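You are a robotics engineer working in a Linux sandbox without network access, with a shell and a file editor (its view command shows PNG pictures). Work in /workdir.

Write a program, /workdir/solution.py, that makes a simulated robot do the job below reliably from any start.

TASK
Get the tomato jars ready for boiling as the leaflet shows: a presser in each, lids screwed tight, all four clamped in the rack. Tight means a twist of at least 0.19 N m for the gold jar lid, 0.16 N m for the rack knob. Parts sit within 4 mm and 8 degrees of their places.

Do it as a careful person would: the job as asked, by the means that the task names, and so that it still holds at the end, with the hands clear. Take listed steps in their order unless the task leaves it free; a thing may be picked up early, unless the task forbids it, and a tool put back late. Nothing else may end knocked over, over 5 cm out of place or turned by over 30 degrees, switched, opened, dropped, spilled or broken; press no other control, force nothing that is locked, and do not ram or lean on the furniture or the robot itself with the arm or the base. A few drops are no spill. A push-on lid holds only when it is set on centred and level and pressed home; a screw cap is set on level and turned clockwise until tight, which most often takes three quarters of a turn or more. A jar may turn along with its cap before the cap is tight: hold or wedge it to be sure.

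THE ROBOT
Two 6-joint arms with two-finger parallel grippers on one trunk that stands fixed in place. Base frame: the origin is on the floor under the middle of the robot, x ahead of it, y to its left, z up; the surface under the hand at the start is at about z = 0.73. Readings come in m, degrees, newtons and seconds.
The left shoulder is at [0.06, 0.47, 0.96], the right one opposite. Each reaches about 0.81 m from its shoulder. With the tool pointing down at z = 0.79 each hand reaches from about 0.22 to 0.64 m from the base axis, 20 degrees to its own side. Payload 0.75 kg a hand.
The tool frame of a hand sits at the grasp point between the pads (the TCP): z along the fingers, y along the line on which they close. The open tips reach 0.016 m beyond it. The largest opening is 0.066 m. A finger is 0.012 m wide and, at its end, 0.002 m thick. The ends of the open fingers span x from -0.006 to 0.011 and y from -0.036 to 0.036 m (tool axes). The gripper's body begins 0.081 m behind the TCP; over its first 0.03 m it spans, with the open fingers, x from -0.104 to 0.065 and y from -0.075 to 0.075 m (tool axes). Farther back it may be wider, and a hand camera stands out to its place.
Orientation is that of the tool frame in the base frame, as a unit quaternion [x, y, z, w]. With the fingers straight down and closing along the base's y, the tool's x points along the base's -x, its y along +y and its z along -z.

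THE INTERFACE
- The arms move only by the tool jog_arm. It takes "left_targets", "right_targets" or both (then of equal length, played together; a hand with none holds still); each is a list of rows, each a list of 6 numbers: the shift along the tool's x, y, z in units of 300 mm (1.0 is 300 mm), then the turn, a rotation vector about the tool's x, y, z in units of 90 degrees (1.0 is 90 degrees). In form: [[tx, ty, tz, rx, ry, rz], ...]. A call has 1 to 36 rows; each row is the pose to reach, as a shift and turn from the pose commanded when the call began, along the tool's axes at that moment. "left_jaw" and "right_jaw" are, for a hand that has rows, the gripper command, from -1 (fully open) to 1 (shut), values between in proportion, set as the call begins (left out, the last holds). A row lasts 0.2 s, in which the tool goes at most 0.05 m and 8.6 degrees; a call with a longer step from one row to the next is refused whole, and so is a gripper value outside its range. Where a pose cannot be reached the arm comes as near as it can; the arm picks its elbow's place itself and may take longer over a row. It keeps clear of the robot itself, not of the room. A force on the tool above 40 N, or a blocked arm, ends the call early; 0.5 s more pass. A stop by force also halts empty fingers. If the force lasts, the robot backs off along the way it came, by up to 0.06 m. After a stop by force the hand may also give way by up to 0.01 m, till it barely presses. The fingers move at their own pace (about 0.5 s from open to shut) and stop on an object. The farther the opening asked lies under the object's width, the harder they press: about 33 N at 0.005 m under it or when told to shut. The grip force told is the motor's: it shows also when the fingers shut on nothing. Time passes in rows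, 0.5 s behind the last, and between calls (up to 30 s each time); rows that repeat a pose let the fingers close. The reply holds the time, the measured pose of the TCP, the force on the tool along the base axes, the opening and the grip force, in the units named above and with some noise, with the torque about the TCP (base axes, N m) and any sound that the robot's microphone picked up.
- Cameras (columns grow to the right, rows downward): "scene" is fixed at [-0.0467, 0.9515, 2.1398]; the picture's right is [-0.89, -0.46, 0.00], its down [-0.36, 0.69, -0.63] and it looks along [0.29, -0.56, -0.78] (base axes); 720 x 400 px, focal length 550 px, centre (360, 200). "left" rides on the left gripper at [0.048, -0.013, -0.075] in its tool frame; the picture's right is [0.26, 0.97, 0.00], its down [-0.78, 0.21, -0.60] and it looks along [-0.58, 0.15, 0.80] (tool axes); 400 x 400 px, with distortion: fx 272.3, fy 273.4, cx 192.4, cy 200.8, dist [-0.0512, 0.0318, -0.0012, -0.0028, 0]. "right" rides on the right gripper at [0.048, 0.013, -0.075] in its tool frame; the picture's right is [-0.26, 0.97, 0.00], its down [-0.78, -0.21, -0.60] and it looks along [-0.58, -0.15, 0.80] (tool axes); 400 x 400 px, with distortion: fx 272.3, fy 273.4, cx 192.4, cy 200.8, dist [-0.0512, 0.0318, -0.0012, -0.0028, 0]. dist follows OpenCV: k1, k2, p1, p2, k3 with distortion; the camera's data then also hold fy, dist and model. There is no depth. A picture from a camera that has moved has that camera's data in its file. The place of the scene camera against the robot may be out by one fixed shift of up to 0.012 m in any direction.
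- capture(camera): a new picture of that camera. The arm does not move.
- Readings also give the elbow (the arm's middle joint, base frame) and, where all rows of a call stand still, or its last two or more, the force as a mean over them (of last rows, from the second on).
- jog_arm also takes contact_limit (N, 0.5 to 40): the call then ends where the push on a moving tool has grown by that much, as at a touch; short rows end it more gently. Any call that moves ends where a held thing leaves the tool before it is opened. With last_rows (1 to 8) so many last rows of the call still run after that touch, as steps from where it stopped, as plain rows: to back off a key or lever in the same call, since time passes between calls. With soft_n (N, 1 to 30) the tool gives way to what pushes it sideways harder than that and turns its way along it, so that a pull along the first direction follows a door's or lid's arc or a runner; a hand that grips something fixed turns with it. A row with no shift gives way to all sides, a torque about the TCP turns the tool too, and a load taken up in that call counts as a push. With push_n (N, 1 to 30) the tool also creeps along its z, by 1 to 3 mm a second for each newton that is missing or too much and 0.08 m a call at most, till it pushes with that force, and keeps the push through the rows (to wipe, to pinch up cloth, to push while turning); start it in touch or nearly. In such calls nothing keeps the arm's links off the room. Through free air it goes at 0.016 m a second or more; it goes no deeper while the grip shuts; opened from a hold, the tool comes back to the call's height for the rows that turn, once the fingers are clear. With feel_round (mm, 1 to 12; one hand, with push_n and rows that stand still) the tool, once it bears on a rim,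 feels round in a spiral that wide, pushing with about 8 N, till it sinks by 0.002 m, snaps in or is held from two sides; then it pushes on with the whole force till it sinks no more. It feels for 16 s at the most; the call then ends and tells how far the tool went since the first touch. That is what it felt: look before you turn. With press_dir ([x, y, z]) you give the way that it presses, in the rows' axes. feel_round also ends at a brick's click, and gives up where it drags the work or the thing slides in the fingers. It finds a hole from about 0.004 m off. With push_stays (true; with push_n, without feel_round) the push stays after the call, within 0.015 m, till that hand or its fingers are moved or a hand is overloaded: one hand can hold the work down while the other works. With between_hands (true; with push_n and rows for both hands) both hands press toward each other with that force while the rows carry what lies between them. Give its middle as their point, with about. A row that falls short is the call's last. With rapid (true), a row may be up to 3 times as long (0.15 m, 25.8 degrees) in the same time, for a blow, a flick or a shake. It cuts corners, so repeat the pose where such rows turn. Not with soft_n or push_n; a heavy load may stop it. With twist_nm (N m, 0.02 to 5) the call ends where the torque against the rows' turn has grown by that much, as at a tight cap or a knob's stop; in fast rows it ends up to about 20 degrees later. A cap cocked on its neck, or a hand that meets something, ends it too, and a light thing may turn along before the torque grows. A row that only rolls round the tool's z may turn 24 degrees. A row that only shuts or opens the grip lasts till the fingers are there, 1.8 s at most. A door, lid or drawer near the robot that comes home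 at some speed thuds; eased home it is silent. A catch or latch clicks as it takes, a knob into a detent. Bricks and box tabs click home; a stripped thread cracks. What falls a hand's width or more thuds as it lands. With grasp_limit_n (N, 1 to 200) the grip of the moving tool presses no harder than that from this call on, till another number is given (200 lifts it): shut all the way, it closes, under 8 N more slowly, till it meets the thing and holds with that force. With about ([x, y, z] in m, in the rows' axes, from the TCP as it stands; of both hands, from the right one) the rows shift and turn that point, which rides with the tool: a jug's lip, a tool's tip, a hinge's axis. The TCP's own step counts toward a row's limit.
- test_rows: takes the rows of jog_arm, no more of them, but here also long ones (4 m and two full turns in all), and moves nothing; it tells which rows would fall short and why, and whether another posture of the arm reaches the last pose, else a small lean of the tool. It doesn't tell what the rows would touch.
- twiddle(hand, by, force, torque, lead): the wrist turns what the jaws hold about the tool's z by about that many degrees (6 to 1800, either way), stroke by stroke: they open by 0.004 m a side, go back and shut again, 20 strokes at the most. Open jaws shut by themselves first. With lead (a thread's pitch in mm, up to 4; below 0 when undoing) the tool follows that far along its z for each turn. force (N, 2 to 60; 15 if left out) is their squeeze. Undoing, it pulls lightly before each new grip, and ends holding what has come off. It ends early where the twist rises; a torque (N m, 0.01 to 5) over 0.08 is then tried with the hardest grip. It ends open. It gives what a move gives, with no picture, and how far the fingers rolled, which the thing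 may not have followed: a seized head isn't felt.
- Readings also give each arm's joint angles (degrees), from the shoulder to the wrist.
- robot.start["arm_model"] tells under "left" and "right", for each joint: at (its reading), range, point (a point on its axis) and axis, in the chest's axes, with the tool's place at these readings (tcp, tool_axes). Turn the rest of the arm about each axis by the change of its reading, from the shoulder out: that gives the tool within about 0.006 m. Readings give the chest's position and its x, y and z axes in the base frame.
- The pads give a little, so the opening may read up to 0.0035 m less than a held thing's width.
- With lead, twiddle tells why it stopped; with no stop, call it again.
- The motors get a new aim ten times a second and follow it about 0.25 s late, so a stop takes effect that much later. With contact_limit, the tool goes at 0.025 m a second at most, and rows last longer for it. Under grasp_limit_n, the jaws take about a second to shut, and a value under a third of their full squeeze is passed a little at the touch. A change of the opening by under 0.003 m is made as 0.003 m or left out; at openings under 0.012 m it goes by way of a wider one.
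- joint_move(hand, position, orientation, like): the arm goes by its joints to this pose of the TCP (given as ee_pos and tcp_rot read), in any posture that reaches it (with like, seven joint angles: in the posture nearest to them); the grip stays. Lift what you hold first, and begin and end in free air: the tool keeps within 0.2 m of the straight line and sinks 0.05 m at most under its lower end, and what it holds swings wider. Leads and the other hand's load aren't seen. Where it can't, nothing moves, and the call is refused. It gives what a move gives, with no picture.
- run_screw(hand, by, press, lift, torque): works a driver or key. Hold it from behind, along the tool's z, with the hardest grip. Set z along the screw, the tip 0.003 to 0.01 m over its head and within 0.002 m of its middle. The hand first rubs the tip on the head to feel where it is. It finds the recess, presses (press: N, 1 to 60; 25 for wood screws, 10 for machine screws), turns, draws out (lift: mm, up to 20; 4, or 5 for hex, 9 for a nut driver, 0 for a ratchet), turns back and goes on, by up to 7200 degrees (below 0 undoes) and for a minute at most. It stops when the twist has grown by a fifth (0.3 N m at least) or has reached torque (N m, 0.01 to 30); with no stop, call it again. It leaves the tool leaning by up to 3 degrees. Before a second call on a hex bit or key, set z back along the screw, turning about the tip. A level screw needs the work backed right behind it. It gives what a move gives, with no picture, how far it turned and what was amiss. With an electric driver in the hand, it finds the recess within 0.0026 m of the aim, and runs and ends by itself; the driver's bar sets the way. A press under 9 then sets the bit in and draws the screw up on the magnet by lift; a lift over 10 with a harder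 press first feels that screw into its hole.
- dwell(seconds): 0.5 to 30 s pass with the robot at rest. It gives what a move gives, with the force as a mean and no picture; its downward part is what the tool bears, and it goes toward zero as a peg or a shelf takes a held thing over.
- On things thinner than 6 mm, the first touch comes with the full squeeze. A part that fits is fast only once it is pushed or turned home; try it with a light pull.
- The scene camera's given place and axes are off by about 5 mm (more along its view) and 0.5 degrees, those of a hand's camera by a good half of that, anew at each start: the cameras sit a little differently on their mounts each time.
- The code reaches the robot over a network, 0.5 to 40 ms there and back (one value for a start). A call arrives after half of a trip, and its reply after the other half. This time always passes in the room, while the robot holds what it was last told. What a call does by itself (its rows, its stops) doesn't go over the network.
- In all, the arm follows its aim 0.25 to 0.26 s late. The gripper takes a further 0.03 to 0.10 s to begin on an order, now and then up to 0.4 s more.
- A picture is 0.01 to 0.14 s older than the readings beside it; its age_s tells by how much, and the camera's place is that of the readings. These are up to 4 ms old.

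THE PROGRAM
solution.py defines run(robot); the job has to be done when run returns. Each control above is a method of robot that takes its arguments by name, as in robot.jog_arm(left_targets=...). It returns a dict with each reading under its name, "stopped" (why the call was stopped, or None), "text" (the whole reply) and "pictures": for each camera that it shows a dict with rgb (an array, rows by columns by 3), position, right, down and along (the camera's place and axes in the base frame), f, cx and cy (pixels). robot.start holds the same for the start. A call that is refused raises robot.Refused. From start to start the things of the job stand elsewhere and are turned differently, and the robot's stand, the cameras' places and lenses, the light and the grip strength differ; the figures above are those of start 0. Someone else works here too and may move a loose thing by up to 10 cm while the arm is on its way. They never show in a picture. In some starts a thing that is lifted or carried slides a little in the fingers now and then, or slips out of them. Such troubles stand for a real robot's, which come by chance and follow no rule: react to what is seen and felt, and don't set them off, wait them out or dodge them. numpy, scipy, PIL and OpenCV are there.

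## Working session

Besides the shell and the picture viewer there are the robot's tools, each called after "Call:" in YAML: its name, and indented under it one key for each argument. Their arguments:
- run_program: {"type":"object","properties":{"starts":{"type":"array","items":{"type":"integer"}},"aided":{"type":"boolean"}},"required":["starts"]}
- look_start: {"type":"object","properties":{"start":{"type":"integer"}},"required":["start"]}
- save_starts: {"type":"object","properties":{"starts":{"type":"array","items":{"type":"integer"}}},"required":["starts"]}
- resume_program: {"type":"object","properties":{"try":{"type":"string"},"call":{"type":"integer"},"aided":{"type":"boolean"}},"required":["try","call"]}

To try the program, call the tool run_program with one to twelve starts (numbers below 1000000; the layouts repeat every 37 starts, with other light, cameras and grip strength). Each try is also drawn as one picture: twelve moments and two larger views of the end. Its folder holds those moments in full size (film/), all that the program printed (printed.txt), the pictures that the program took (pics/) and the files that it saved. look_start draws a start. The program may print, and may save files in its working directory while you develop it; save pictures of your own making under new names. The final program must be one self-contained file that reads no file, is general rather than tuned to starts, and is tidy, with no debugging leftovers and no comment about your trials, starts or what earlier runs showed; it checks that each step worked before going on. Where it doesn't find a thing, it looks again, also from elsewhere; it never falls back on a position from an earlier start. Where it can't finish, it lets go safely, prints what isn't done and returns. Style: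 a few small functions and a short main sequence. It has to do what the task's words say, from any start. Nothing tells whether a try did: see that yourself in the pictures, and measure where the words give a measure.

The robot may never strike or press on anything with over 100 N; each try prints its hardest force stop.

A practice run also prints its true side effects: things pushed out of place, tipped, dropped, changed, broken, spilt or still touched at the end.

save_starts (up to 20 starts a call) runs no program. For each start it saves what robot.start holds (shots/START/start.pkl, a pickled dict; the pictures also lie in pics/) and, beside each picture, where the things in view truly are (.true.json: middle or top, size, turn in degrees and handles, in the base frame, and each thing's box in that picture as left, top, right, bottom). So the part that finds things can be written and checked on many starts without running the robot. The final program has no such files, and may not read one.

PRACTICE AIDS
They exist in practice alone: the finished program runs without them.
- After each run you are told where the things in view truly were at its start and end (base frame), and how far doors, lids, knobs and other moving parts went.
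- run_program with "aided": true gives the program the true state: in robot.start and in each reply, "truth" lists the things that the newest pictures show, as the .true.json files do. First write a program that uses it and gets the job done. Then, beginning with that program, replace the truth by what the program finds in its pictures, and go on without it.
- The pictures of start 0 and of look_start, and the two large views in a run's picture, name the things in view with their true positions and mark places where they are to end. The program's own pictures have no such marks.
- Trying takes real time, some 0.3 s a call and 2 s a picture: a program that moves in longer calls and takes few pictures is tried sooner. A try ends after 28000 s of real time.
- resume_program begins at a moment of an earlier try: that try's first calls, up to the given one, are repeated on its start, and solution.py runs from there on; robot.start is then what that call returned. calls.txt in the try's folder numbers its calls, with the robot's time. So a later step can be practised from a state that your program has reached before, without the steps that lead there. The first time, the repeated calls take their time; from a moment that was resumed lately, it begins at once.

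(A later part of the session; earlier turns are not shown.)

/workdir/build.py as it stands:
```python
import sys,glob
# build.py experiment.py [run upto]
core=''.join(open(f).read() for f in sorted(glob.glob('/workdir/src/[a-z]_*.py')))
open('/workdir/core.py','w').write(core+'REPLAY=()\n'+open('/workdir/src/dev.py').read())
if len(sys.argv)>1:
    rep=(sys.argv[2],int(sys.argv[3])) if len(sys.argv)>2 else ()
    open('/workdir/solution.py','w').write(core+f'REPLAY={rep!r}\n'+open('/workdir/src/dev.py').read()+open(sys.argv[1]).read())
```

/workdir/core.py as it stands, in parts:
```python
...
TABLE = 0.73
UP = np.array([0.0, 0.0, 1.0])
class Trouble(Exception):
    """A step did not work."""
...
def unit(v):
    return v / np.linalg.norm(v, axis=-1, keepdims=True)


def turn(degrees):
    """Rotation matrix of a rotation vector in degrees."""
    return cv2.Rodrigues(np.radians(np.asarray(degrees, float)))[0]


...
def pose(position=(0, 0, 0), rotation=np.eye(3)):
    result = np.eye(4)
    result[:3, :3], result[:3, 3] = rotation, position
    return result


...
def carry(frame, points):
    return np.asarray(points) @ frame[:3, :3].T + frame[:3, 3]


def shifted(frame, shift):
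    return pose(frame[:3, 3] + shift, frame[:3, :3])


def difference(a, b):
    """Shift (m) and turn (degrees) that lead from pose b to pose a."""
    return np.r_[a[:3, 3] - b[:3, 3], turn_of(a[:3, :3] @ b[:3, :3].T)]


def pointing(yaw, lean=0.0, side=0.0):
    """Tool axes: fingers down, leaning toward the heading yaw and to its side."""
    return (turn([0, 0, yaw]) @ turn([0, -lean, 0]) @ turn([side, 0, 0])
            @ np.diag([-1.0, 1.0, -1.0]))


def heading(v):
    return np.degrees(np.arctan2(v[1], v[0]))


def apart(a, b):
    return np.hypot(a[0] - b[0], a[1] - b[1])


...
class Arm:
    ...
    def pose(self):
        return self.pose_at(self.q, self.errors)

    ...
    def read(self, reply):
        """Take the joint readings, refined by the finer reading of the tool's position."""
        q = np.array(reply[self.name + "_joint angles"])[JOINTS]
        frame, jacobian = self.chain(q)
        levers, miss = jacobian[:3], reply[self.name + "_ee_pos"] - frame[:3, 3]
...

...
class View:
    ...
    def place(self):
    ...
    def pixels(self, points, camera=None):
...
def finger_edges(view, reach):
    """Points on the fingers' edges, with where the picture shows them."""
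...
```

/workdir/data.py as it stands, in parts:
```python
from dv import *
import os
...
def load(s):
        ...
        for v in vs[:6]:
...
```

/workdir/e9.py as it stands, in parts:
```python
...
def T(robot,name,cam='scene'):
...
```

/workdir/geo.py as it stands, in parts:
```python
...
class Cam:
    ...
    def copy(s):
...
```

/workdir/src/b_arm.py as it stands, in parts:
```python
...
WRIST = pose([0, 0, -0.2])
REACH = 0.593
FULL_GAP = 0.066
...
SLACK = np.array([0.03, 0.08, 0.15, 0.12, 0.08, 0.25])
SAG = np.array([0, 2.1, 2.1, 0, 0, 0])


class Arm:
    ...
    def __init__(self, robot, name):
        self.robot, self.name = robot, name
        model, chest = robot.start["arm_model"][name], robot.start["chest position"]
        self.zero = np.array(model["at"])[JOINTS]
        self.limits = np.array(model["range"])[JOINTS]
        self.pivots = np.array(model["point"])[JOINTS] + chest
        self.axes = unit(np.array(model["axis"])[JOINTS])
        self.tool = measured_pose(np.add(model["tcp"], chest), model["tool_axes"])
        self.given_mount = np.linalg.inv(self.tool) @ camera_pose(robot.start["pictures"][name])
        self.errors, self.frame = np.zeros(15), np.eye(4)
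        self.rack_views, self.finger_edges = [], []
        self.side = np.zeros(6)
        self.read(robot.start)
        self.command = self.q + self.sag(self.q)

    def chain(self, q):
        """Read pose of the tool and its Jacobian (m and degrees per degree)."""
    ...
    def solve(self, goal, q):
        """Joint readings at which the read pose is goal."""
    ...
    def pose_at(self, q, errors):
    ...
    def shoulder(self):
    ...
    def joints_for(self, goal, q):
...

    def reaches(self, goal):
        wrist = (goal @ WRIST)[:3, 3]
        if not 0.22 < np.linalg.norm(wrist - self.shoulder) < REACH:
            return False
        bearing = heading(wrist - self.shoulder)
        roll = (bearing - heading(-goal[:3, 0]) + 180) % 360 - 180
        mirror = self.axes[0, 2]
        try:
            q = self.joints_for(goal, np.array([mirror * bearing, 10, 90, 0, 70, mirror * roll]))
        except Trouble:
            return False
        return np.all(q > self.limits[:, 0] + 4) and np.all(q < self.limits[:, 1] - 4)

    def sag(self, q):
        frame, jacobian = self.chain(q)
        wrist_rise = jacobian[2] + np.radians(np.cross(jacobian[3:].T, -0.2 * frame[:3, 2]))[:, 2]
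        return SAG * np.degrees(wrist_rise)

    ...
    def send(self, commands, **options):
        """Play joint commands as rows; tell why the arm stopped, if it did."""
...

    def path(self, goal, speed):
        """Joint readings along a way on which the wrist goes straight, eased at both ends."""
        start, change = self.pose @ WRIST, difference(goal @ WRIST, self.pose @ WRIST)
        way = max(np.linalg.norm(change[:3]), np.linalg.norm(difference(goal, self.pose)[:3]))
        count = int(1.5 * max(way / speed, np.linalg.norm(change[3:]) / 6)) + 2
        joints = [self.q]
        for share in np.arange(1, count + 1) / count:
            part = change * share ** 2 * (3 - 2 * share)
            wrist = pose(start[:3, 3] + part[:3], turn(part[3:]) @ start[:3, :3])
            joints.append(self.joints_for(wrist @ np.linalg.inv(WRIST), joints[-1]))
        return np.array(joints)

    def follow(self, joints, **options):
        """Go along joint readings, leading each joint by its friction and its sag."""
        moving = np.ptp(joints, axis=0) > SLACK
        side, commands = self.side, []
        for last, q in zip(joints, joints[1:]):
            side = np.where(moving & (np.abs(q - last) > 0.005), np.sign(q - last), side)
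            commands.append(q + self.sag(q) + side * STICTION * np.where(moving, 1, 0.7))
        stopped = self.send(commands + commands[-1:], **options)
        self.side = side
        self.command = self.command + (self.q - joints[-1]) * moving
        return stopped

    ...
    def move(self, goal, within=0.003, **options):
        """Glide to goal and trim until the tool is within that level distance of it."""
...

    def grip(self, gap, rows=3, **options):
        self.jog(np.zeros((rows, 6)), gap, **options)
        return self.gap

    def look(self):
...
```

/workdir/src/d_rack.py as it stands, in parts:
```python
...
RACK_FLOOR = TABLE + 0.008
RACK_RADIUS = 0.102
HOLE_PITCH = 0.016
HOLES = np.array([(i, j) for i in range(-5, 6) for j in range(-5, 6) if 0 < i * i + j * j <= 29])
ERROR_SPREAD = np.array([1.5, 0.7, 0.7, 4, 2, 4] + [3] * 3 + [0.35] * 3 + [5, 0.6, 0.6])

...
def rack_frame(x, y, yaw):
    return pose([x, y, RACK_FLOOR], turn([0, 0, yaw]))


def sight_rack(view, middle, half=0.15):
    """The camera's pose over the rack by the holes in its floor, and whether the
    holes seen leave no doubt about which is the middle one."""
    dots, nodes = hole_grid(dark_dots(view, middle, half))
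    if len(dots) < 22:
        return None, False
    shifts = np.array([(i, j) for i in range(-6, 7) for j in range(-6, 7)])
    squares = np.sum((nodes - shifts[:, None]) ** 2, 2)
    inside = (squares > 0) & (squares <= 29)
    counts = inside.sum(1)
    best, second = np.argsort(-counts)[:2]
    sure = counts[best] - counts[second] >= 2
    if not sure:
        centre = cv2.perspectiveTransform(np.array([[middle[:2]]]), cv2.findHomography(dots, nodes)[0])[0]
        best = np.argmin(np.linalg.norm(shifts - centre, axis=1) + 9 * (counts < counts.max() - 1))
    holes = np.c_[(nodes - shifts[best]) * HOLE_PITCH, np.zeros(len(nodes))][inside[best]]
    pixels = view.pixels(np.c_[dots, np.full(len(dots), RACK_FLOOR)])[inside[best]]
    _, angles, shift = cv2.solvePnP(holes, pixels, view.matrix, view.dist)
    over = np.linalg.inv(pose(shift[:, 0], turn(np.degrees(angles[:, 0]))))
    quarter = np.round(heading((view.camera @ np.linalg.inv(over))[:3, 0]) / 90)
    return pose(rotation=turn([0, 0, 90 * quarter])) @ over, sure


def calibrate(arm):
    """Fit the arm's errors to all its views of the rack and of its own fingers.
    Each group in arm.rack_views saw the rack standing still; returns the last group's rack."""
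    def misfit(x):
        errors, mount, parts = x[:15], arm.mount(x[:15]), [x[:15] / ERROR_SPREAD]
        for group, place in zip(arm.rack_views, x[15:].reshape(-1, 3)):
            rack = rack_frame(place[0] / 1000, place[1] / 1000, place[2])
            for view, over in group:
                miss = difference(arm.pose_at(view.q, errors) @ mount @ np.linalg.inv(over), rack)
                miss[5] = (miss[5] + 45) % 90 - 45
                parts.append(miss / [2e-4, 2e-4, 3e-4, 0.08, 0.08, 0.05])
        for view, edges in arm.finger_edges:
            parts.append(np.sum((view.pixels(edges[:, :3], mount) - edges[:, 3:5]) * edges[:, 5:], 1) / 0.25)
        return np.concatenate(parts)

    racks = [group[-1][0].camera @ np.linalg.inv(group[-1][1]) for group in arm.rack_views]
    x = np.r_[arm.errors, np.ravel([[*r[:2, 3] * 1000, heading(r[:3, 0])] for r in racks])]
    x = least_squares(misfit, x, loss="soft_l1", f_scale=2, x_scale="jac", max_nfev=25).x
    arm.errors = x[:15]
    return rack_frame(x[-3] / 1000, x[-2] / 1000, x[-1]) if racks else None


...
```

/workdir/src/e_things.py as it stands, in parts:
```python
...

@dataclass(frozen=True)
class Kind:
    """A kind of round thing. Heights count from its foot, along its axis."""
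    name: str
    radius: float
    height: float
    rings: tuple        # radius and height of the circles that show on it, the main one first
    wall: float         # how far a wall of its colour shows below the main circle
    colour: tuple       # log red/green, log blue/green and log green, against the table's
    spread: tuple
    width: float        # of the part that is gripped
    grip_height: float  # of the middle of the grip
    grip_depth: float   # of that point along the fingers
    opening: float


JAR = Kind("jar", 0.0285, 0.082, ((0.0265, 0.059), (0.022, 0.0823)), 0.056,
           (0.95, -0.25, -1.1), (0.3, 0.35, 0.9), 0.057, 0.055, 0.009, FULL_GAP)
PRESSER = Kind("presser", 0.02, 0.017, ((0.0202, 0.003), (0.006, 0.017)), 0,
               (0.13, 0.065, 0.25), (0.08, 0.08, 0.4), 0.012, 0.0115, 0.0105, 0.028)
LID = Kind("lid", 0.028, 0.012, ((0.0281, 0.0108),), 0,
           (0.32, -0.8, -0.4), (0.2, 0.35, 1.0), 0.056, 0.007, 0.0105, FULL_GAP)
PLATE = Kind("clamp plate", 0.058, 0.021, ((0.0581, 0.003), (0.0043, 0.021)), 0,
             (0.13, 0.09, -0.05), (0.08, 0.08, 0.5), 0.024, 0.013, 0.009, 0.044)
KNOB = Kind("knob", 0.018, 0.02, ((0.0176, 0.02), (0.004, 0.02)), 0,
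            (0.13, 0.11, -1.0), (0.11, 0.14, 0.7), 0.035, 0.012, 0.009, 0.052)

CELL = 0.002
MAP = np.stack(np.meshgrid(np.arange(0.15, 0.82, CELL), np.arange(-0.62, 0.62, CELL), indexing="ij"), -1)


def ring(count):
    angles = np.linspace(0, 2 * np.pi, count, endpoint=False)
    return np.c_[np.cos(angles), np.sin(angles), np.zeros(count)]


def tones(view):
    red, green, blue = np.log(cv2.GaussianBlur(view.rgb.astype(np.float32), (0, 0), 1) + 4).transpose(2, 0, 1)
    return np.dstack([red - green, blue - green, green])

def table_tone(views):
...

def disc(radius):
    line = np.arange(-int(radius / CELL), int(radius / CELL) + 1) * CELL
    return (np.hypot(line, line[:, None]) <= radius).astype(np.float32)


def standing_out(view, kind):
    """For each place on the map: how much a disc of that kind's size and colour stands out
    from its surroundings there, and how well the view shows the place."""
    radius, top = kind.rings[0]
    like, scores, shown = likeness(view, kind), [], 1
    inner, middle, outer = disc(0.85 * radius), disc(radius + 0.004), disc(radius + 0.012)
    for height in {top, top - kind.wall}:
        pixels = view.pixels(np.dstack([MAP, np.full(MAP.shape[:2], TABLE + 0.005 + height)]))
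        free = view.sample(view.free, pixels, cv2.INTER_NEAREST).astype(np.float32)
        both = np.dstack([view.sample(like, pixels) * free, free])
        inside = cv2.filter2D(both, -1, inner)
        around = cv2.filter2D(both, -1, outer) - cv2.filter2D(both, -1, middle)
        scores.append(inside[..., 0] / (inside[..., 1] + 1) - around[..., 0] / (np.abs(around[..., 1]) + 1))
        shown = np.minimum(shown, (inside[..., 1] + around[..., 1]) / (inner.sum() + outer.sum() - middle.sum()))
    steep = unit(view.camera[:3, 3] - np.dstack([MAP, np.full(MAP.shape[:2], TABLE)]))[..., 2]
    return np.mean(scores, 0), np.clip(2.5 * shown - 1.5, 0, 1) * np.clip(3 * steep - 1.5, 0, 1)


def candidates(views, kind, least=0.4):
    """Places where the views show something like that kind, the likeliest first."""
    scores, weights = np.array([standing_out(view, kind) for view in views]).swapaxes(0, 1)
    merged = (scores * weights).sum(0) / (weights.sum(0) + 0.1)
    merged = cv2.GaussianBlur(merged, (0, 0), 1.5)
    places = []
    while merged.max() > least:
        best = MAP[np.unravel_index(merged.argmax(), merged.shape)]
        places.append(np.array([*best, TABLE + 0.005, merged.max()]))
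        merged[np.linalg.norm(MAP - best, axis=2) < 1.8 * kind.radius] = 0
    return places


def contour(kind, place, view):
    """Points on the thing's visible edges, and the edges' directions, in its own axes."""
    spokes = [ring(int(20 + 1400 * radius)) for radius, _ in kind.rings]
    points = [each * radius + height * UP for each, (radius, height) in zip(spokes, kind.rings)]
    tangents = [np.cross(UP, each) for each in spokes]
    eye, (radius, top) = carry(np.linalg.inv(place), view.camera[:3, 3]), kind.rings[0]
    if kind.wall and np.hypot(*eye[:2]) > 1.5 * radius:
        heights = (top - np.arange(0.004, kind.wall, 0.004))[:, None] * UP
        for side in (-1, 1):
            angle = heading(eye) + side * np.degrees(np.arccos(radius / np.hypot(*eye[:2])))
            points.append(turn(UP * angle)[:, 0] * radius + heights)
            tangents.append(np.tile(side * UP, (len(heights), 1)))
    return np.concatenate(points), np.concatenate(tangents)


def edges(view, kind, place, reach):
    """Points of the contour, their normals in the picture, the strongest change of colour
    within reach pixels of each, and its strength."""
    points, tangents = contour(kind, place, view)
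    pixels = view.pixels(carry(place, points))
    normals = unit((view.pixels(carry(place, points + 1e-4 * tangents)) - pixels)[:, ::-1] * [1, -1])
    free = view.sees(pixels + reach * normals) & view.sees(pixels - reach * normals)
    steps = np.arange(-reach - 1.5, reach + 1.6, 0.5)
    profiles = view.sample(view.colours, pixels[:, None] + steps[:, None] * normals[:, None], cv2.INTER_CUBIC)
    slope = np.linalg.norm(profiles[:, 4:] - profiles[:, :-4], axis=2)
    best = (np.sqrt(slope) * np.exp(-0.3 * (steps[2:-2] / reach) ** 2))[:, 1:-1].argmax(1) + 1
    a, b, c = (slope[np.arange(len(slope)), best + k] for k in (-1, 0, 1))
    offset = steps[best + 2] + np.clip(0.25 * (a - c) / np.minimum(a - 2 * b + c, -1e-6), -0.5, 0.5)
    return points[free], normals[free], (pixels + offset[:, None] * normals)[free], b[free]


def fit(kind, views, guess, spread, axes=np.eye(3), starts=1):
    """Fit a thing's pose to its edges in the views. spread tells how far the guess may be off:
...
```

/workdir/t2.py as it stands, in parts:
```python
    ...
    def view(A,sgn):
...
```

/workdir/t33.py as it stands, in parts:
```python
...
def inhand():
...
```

View /workdir/v/a.png

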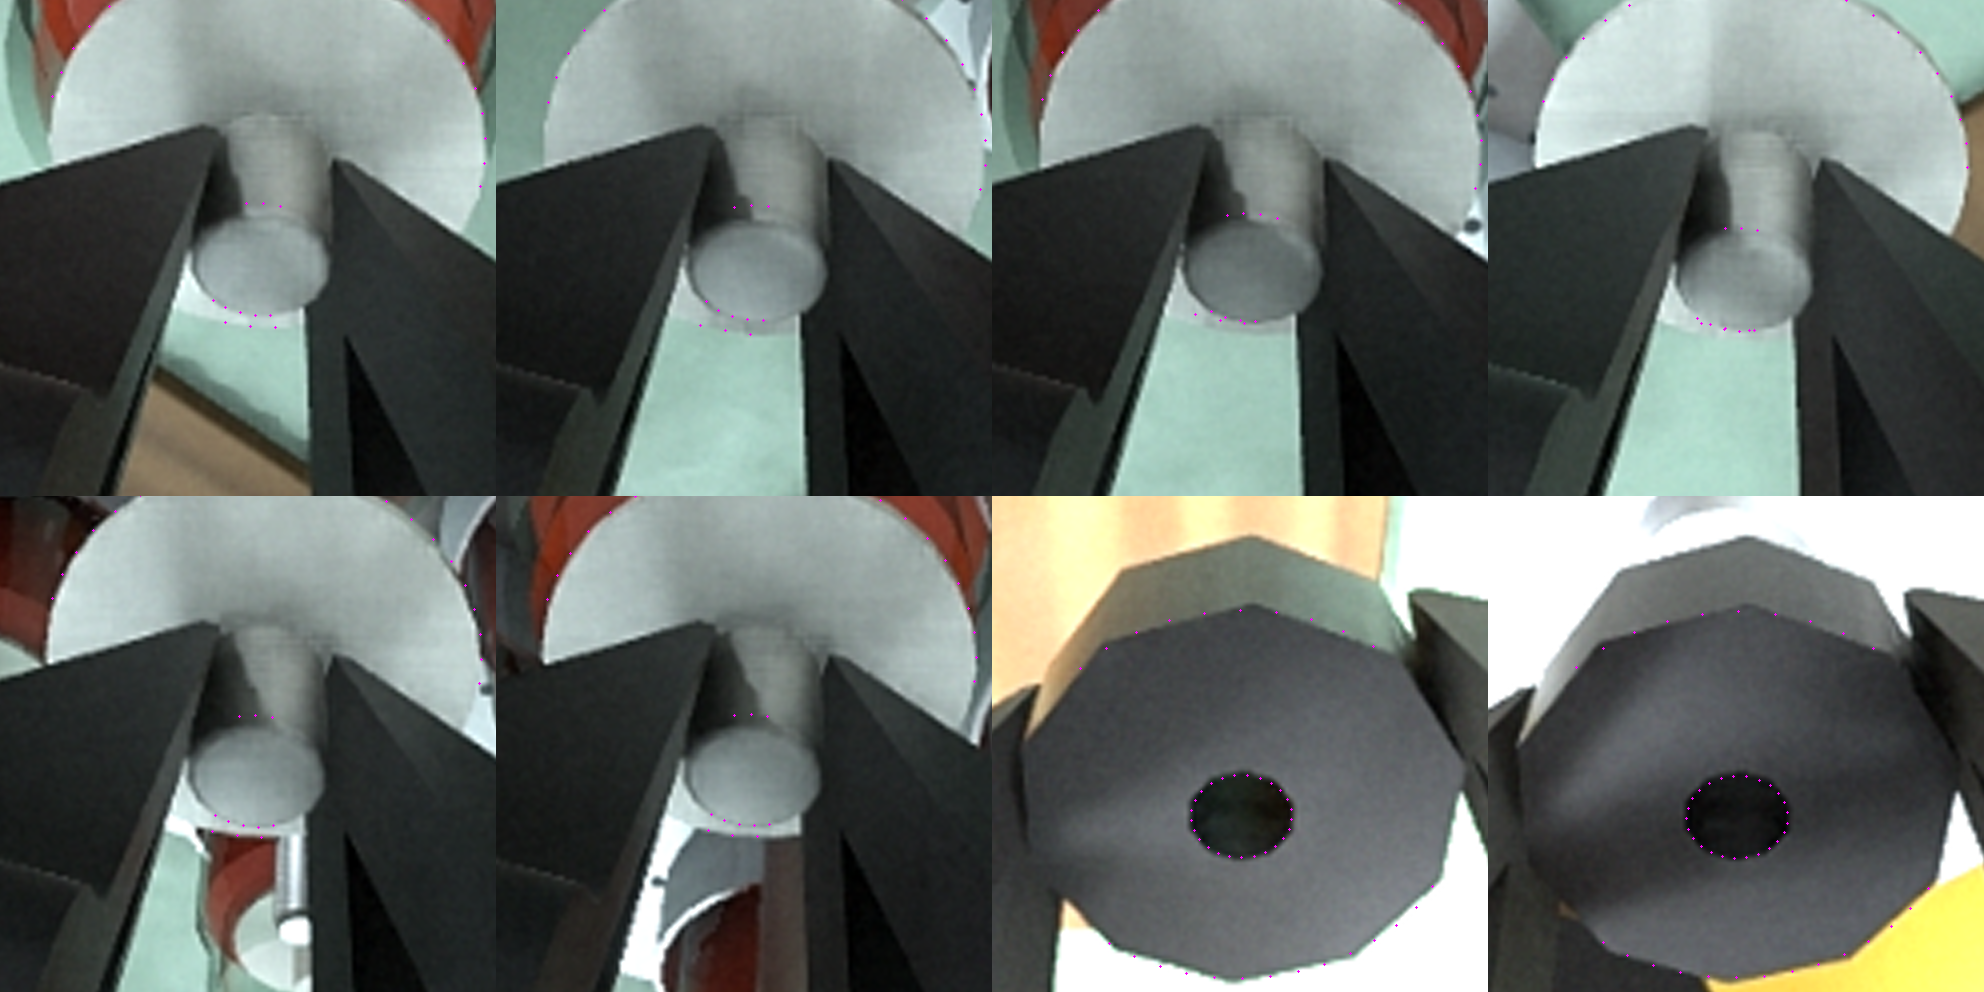

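```bash
cd /workdir && python - <<'EOF'
s=open('src/e_things.py').read()
a=s.index('def contour');b=s.index('def edges')
s=s[:a]+'''def contour(kind, place, view):
    """Points on the thing's visible edges, and the edges' directions, in its own axes."""
    eye, points, tangents = carry(np.linalg.inv(place), view.camera[:3, 3]), [], []
    for radius, *heights in kind.rings:
        spokes = ring(int(24 + 1600 * radius))
        points.append(spokes * radius + np.where(spokes @ eye > radius, heights[-1], heights[0])[:, None] * UP)
        tangents.append(np.cross(UP, spokes))
    radius, top = kind.rings[0][:2]
    if kind.wall and np.hypot(*eye[:2]) > 1.5 * radius:
        heights = (top - np.arange(0.004, kind.wall, 0.004))[:, None] * UP
        for side in (-1, 1):
            angle = heading(eye) + side * np.degrees(np.arccos(radius / np.hypot(*eye[:2])))
            points.append(turn(UP * angle)[:, 0] * radius + heights)
            tangents.append(np.tile(side * UP, (len(heights), 1)))
    return np.concatenate(points), np.concatenate(tangents)


'''+s[b:]
s=s.replace("radius, top = kind.rings[0]\n","radius, top = kind.rings[0][:2]\n")
open('src/e_things.py','w').write(s)
EOF
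python build.py; cat > t35.py <<'EOF'
from t33 import *
from data import load
from dataclasses import replace
H=list(inhand());T=[x for s in(3,17,23) for x in load(s)['things']]
def test(K,name,rings):
    k=replace(K,rings=tuple(tuple(np.array(r)/1000) for r in rings));o=[]
    for n,kind,v,t,g in H:
        if kind is K:
            p,sup=fit(k,[v],shifted(g,v.tool[:3,:3]@[0.001,0,-0.001]),[3,0.5,3,1.5,6],v.tool[:3,:3],starts=12)
            e=v.tool[:3,:3].T@(p[:3,3]-g[:3,3])*1000
            o.append([e[0],e[2],np.degrees(v.tool[:3,0]@(p[:3,2]-UP)),sup])
    o2=[]
    for nm,t,vs in T:
        if nm==name:
            c=np.array(t['centre']);off=[0.0075,0.0073,0] if vs[0].arm.errors is T[-1][2][0].arm.errors or vs[0].arm.errors is T[-14][2][0].arm.errors else 0
            p,sup=fit(k,vs,pose(c+off-UP*k.height/2),[4,4,3,10,10],starts=6)
            o2.append([(carry(p,UP*k.height/2)-c)[2]*1000,np.degrees(np.arccos(p[2,2]))-t['tilt'],sup])
    print(rings,'hand',np.mean(o,0),np.std(o,0)[:3],'table',np.mean(o2,0),np.std(o2,0)[:2])
for r in([(20.2,3),(6,17)],[(20.2,3),(5.6,17)],[(20.1,2.5,0.5),(5.6,17)],[(20,3,0),(5.6,17)],[(20,3,0),(5.4,17)],[(20.1,3,1.5),(5.7,17)],[(20.2,2),(5.7,17)],[(20.1,2.5,1.5),(5.8,16.6)]): test(PRESSER,'presser',r)
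for r in([(17.6,20),(4,20)],[(17.6,20,4),(4.1,20)],[(17.6,20),(17.6,20,4),(4.15,20)],[(17.7,20),(17.7,20,4),(4.15,20)]): test(KNOB,'knob',r)
for r in([(26.5,59),(22,82.3)],[(26.5,59),(22,82),(24.4,82)],[(26.5,59),(21.8,82)],[(26.4,59.3),(22,82)],[(26.6,59.5),(22,82)]): test(JAR,'jar',r)
EOF
python t35.py
```

```text
[(20.2, 3), (6, 17)] hand [-0.11 -0.43  0.32  0.8 ] [0.59 1.23 1.79] table [0.91 0.15 0.91] [0.73 0.61]
[(20.2, 3), (5.6, 17)] hand [ 0.01 -0.64  0.2   0.79] [0.55 0.99 1.59] table [0.73 0.18 0.94] [0.76 0.63]
[(20.1, 2.5, 0.5), (5.6, 17)] hand [-0.83 -0.05 -0.51  0.87] [0.61 0.86 1.26] table [1.53 0.23 0.89] [0.77 0.75]
[(20, 3, 0), (5.6, 17)] hand [-0.79 -0.32 -1.24  0.85] [0.62 1.08 1.05] table [1.23 0.21 0.88] [0.74 0.58]
[(20, 3, 0), (5.4, 17)] hand [-0.7  -0.39 -1.77  0.84] [0.67 0.89 1.  ] table [1.23 0.37 0.87] [0.9  0.82]
[(20.1, 3, 1.5), (5.7, 17)] hand [-0.43 -0.05 -0.59  0.87] [0.56 0.62 1.39] table [1.15 0.16 0.92] [0.77 0.46]
[(20.2, 2), (5.7, 17)] hand [-0.45 -0.72  0.97  0.85] [0.58 0.67 1.2 ] table [1.54 0.49 0.92] [0.79 1.15]
[(20.1, 2.5, 1.5), (5.8, 16.6)] hand [-0.27 -0.79 -0.57  0.85] [0.59 0.84 1.33] table [1.59 0.15 0.92] [0.78 0.55]
[(17.6, 20), (4, 20)] hand [ 1.9  -1.9  -2.28  0.82] [0.58 0.17 0.18] table [0.7  0.34 0.95] [0.46 0.15]
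[(17.6, 20, 4), (4.1, 20)] hand [-0.89  0.55  1.31  0.82] [0.44 0.29 0.28] table [0.9  0.51 0.93] [0.44 0.14]
[(17.6, 20), (17.6, 20, 4), (4.15, 20)] hand [-0.89  0.72  1.01  0.83] [0.41 0.25 0.3 ] table [0.81 0.77 0.93] [0.49 0.2 ]
[(17.7, 20), (17.7, 20, 4), (4.15, 20)] hand [-1.07  1.05  0.88  0.82] [0.4  0.28 0.31] table [0.79 0.69 0.93] [0.49 0.19]
[(26.5, 59), (22, 82.3)] hand [ 1.55 -1.14 -0.78  0.74] [1.15 1.39 0.66] table [-0.52  0.19  0.84] [0.32 0.38]
[(26.5, 59), (22, 82), (24.4, 82)] hand [ 1.93 -1.55 -1.32  0.66] [1.16 0.95 0.78] table [-0.04  0.43  0.79] [0.37 0.47]
[(26.5, 59), (21.8, 82)] hand [ 1.63 -1.35 -0.8   0.72] [1.21 1.43 0.74] table [-0.41  0.19  0.83] [0.3  0.33]
[(26.4, 59.3), (22, 82)] hand [ 2.27 -1.63 -1.38  0.71] [1.25 1.5  0.67] table [-0.62  0.35  0.82] [0.33 0.5 ]
[(26.6, 59.5), (22, 82)] hand [ 2.31 -1.4  -1.63  0.67] [1.31 1.59 0.81] table [-0.91  0.39  0.81] [0.31 0.55]
```

```bash
cd /workdir && mkdir -p old && mv t?.py t1?.py t2[0-9].py e[124-8].py err*.py fing.py geo.py kin.py lib0.py mot*.py rackfit.py stiff.py old/ 2>/dev/null; cp -r src old/src_ctx3
python - <<'EOF'
# ---- arm
s=open('src/b_arm.py').read()
a=s.index('    def reaches(');b=s.index('    def sag(')
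s=s[:a]+'''    def stretch(self, goal):
        return np.linalg.norm((goal @ WRIST)[:3, 3] - self.shoulder)

    def roll(self, goal):
        """About how far the hand is turned from facing away from the shoulder."""
        return (heading((goal @ WRIST)[:3, 3] - self.shoulder) - heading(-goal[:3, 0]) + 180) % 360 - 180

    def posture(self, goal):
        mirror, bearing = self.axes[0, 2], heading((goal @ WRIST)[:3, 3] - self.shoulder)
        return self.joints_for(goal, np.array([mirror * bearing, 10, 90, 0, 70, self.roll(goal)]))

    def reaches(self, goal):
        if not 0.22 < self.stretch(goal) < REACH:
            return False
        try:
            q = self.posture(goal)
        except Trouble:
            return False
        return np.all(q > self.limits[:, 0] + 4) and np.all(q < self.limits[:, 1] - 4)

    def rolled(self, goal, angle):
        """The goal, turned about the fingers so that the last joint reads that angle."""
        return self.pose_at(np.r_[self.posture(goal)[:5], angle], self.errors)

'''+s[b:]
a=s.index('    def path(');b=s.index('    def follow(')
s=s[:a]+'''    def way(self, q, goal):
        """Joint readings from q to goal, in even steps along which the wrist goes straight."""
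        start = self.pose_at(q, self.errors) @ WRIST
        change, shares, joints = difference(goal @ WRIST, start), np.linspace(0, 1, 25), []
        for part in change * shares[:, None]:
            wrist = pose(start[:3, 3] + part[:3], turn(part[3:]) @ start[:3, :3])
            q = self.joints_for(wrist @ np.linalg.inv(WRIST), q)
            joints.append(q)
        return joints - np.outer(shares, [0, 0, 0, 0, 0, 360 * np.round(q[5] / 360)])

    def path(self, goal, speed):
        """The way to goal as rows of at most that many metres, eased at both ends."""
        joints = self.way(self.q, goal)
        poses = [self.chain(q)[0] for q in joints]
        steps = np.array([difference(a, b) for a, b in zip(poses, poses[1:])]).reshape(-1, 2, 3)
        rows = np.max(np.linalg.norm(steps, axis=2) / [speed, 6]) * len(steps)
        share = np.linspace(0, 1, int(1.5 * rows) + 3)
        eased = share ** 2 * (3 - 2 * share) * len(steps)
        return np.transpose([np.interp(eased, np.arange(len(joints)), column) for column in joints.T])

'''+s[b:]
s=s.replace('''        self.side = np.zeros(6)
''','''        self.side, self.table_tone, self.load = np.zeros(6), np.zeros(3), None
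''')
s=s.replace('''    def grip(self''','''    def rise(self, height):
        self.move(shifted(self.pose, UP * max(height - self.pose[2, 3], 0.002)), within=0.01, speed=0.02)

    def press(self, force):
        """Lean straight down on what the fingers touch, by the shoulder and the elbow alone."""
        for _ in range(5):
            miss = force - self.reply[self.name + "_ft_force"][2]
            if abs(miss) < 1.5:
                break
            levers = np.degrees(self.chain(self.q)[1][2]) * [0, 1, 1, 0, 0, 0]
            command = self.command - levers * 0.85 * miss / STIFFNESS
            if self.send([*np.linspace(self.command, command, 4)[1:], command, command, command]):
                raise Trouble(f"the {self.name} arm pressed too hard")

    def twist(self, angle, step=8):
        """Roll the hand clockwise and tell the torque that it then bears."""
        angles = np.linspace(0, angle, int(np.ceil(abs(angle) / step)) + 1)[1:]
        if self.send([self.command + [0, 0, 0, 0, 0, each] for each in [*angles, angle, angle]]):
            raise Trouble(f"the {self.name} arm was stopped while it turned")
        return self.reply[self.name + "_torque"][2]

    def relax(self):
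        self.command = self.q + self.sag(self.q)

    def grip(self''')
s=s.replace('''        self.read(robot.start)
        self.command = self.q + self.sag(self.q)
''','''        self.read(robot.start)
        self.relax()
''')
s=s.replace("SAG = np.array([0, 2.1, 2.1, 0, 0, 0])","SAG = np.array([0, 2.1, 2.1, 0, 0, 0])\nSTIFFNESS = 3.7")
open('src/b_arm.py','w').write(s)

# ---- rack gauge
s=open('src/d_rack.py').read()
s=s.replace('''RACK_RADIUS = 0.102
''','').replace('''HOLES = np.array([(i, j) for i in range(-5, 6) for j in range(-5, 6) if 0 < i * i + j * j <= 29])
''','')
s=s.replace("return pose([x, y, RACK_FLOOR], turn([0, 0, yaw]))","return pose([x, y, TABLE], turn([0, 0, yaw]))")
s=s.replace("HOLE_PITCH, np.zeros(len(nodes))][inside[best]]","HOLE_PITCH, np.full(len(nodes), RACK_FLOOR - TABLE)][inside[best]]")
s=s.replace('''    x = least_squares(misfit, x, loss="soft_l1", f_scale=2, x_scale="jac", max_nfev=25).x
    arm.errors = x[:15]
    return rack_frame(x[-3] / 1000, x[-2] / 1000, x[-1]) if racks else None
''','''    x = least_squares(misfit, x, loss="soft_l1", f_scale=2, x_scale="jac", max_nfev=25).x
    arm.errors = x[:15]
    return rack_frame(x[-3] / 1000, x[-2] / 1000, x[-1])
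''')
a=s.index('def calibrate(arm)')
s=s[:a]+'''def calibrate(arm, sightings, fingers):
    """Fit the arm's errors to its sightings of the rack and of its own fingers; returns the rack."""
    def misfit(x):
        errors, mount, rack = x[:15], arm.mount(x[:15]), rack_frame(x[15] / 1000, x[16] / 1000, x[17])
        misses = np.array([difference(arm.pose_at(view.q, errors) @ mount @ np.linalg.inv(over), rack)
                           for view, over in sightings])
        misses[:, 5] = (misses[:, 5] + 45) % 90 - 45
        off = np.sum((sightings[0][0].pixels(fingers[:, :3], mount) - fingers[:, 3:5]) * fingers[:, 5:], 1)
        return np.r_[errors / ERROR_SPREAD, np.ravel(misses / [2e-4, 2e-4, 3e-4, 0.08, 0.08, 0.05]), off / 0.25]

    view, over = sightings[-1]
    view.place()
    rack = view.camera @ np.linalg.inv(over)
    x = np.r_[arm.errors, rack[:2, 3] * 1000, heading(rack[:3, 0])]
    x = least_squares(misfit, x, loss="soft_l1", f_scale=2, x_scale="jac", max_nfev=25).x
    arm.errors = x[:15]
    return rack_frame(x[15] / 1000, x[16] / 1000, x[17])


def viewpoint(arm, target, rotation, distance):
    """Tool pose that shows target at that distance, between the open fingers."""
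    mount = arm.mount(arm.errors)
    sight = unit(mount[:3, :3] @ [0, -0.24, 1] * [1, 0, 1])
    return pose(target - rotation @ (mount[:3, 3] * [1, 0, 1] + sight * distance), rotation)


def look_at(arm, target, swing=0, lean=0, side=0, distance=0.27):
    """Take a picture from as near the viewpoint asked for as the arm gets, clear of everything."""
    bearing = heading(target - arm.shoulder)
    for more in range(0, 60, 5):
        rotation = pointing(bearing + swing * (1 - more / 90), lean + more, side)
        goals = (viewpoint(arm, target, rotation, distance + back) for back in np.arange(0, 0.5, 0.01))
        goal = next((goal for goal in goals if goal[2, 3] > SAFE_HEIGHT), None)
        if goal is not None and arm.reaches(goal):
            arm.move(goal, within=0.02, gap=FULL_GAP)
            return arm.look()
    raise Trouble(f"the {arm.name} arm cannot look there")


def spot_rack(arm):
    """Look about for the bare rack and tell where its middle is."""
    for x, y in (0.48, 0), (0.48, 0.12), (0.48, -0.12), (0.36, 0), (0.6, 0):
        aim = np.array([x, y, TABLE])
        view = look_at(arm, aim, distance=0.36)
        over, _ = sight_rack(view, aim, 0.25)
        if over is not None:
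            return np.r_[(view.camera @ np.linalg.inv(over))[:2, 3], TABLE]
    raise Trouble("the rack is nowhere to be seen")


def gauge_rack(arm):
    """View the bare rack from several angles, calibrate the arm on it and return its frame."""
    middle, views, sightings = spot_rack(arm), [], []
    for angles in GAUGE_ANGLES:
        views.append(look_at(arm, middle, *angles))
        over, sure = sight_rack(views[-1], middle)
        if sure:
            sightings.append((views[-1], over))
            middle = np.r_[(views[-1].camera @ np.linalg.inv(over))[:2, 3], TABLE]
    if len(sightings) < 5:
        raise Trouble("the rack could not be measured")
    blend, arm.table_tone = copy.copy(views[0]), table_tone(views)
    blend.rgb = np.mean([view.rgb for view in views], 0)
    for reach in (24, 12, 6, 3, 2):
        rack = calibrate(arm, sightings, finger_edges(blend, reach))
    for view, over in sightings:
        view.place()
        if apart((view.camera @ np.linalg.inv(over))[:3, 3], rack[:3, 3]) > 0.004:
            arm.errors = np.zeros(15)
            raise Trouble("the rack moved while it was measured")
    return rack


def agree(arms, racks):
    """Turn each arm's frame about its waist so that both see the rack at the same place."""
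    levers = [np.cross(UP, rack[:3, 3] - arm.shoulder)[:2] for arm, rack in zip(arms, racks)]
    angles = np.linalg.solve(np.c_[levers[0], -levers[1]], (racks[1] - racks[0])[:2, 3])
    for arm, angle in zip(arms, angles):
        rotation = turn(UP * np.degrees(angle))
        change = pose(arm.shoulder - rotation @ arm.shoulder, rotation)
        arm.frame = change @ arm.frame
    return change @ racks[1]
'''
s=s.replace("ERROR_SPREAD =","SAFE_HEIGHT = TABLE + 0.16\nGAUGE_ANGLES = [(0, 0, 0), (-60, -15, 0), (-35, 10, 15), (0, 20, 0), (35, 10, -15), (60, -15, 0), (0, -25, 0)]\nERROR_SPREAD =")
open('src/d_rack.py','w').write(s)
s=open('src/b_arm.py').read().replace("        self.rack_views, self.finger_edges = [], []\n","");open('src/b_arm.py','w').write(s)

# ---- things
s=open('src/e_things.py').read()
a=s.index('@dataclass');b=s.index('CELL = 0.002')
s=s[:a]+'''@dataclass(frozen=True)
class Kind:
    """A kind of round thing. Heights count from its foot, along its axis."""
    name: str
    body: tuple         # radius and top of the cylinders that it is made of, the widest first
    rings: tuple        # radius and height (or heights, far and near) of the circles that show on it
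    colour: tuple       # log red/green, log blue/green and log green, against the table's
    spread: tuple       # of that colour
    width: float        # of the part that is gripped
    grip_height: float  # of the middle of the grip
    grip_depth: float   # of that point along the fingers
    lean: float         # how far the hand may lean as it puts the thing in its seat
    entry: float = 0    # height of its foot over the table where it meets its seat
    seat: float = 0     # and where it comes to rest
    wall: float = 0     # how far a wall of its colour shows below the first circle

    @property
    def radius(self):
        return self.body[0][0]

    @property
    def height(self):
        return self.body[-1][1]


RACK = Kind("rack", ((0.102, 0.008), (0.097, 0.032), (0.005, 0.127)), ((0.102, 0.008),),
            (0.13, 0.09, -0.1), (0.08, 0.08, 0.6), 0.008, 0.097, 0.006, 48)
JAR = Kind("jar", ((0.0285, 0.064), (0.025, 0.082)), ((0.0265, 0.059), (0.022, 0.0823)),
           (0.95, -0.25, -1.1), (0.3, 0.35, 0.9), 0.057, 0.055, 0.009, 48, 0.032, 0.0075, wall=0.056)
PRESSER = Kind("presser", ((0.02, 0.003), (0.006, 0.017)), ((0.0201, 0.003, 0.0015), (0.0057, 0.017)),
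               (0.13, 0.065, 0.25), (0.08, 0.08, 0.4), 0.012, 0.012, 0.0105, 24, 0.089, 0.068)
LID = Kind("lid", ((0.028, 0.012),), ((0.0281, 0.0108),),
           (0.32, -0.8, -0.4), (0.2, 0.35, 1.0), 0.056, 0.0075, 0.011, 24, 0.089, 0.083)
PLATE = Kind("clamp plate", ((0.058, 0.003), (0.012, 0.021)), ((0.0581, 0.003), (0.0043, 0.021)),
             (0.13, 0.09, -0.05), (0.08, 0.08, 0.5), 0.024, 0.014, 0.009, 32, 0.127, 0.091)
KNOB = Kind("knob", ((0.018, 0.02),), ((0.0176, 0.02), (0.0176, 0.02, 0.004), (0.0041, 0.02)),
            (0.13, 0.11, -1.0), (0.11, 0.14, 0.7), 0.035, 0.012, 0.009, 24, 0.127, 0.12)

'''+s[b:]
s=s.replace("places.append(np.array([*best, TABLE + 0.005, merged.max()]))","places.append(np.r_[best, TABLE + 0.005])")
s=s.replace('''def disc(radius):
    line = np.arange(-int(radius / CELL), int(radius / CELL) + 1) * CELL
    return (np.hypot(line, line[:, None]) <= radius).astype(np.float32)
''','''def disc(radius):
    line = np.arange(-int(radius / CELL), int(radius / CELL) + 1) * CELL
    return np.uint8(np.hypot(line, line[:, None]) <= radius)


def map_at(height):
    return np.dstack([MAP, np.full(MAP.shape[:2], height)])
''').replace("np.dstack([MAP, np.full(MAP.shape[:2], TABLE + 0.005 + height)])","map_at(TABLE + 0.005 + height)").replace("np.dstack([MAP, np.full(MAP.shape[:2], TABLE)])","map_at(TABLE)")
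s=s.replace("inner, middle, outer = disc(0.85 * radius), disc(radius + 0.004), disc(radius + 0.012)","inner, middle, outer = (np.float32(disc(each)) for each in (0.85 * radius, radius + 0.004, radius + 0.012))")
s=s.replace("np.arange(0.15, 0.82, CELL), np.arange(-0.62, 0.62, CELL)","np.arange(0.14, 0.82, CELL), np.arange(-0.62, 0.62, CELL)")
open('src/e_things.py','w').write(s)
EOF
grep -n "mirror" src/b_arm.py; python - <<'EOF'
import pickle,numpy as np
s=pickle.load(open('/workdir/shots/0/start.pkl','rb'))
for n in('left','right'): print(n,s['arm_model'][n]['at'],np.round(s['arm_model'][n]['axis'],2).tolist())
EOF
```

```text
86:        mirror, bearing = self.axes[0, 2], heading((goal @ WRIST)[:3, 3] - self.shoulder)
87:        return self.joints_for(goal, np.array([mirror * bearing, 10, 90, 0, 70, self.roll(goal)]))
left [44.34, 22.75, 0.01, 76.87, 0.03, 81.79, 44.12] [[0.0, 0.0, -1.0], [0.7, 0.72, 0.0], [0.0, 0.0, 0.0], [0.7, 0.72, 0.0], [-0.71, 0.69, 0.17], [0.7, 0.72, -0.0], [0.02, -0.02, 1.0]]
right [51.76, 16.26, 0.01, 82.72, 0.09, 82.4, 51.4] [[0.0, 0.0, 1.0], [-0.79, 0.62, 0.0], [0.0, 0.0, 0.0], [-0.79, 0.62, 0.0], [0.61, 0.78, -0.16], [-0.79, 0.62, 0.0], [-0.02, -0.02, -1.0]]
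```

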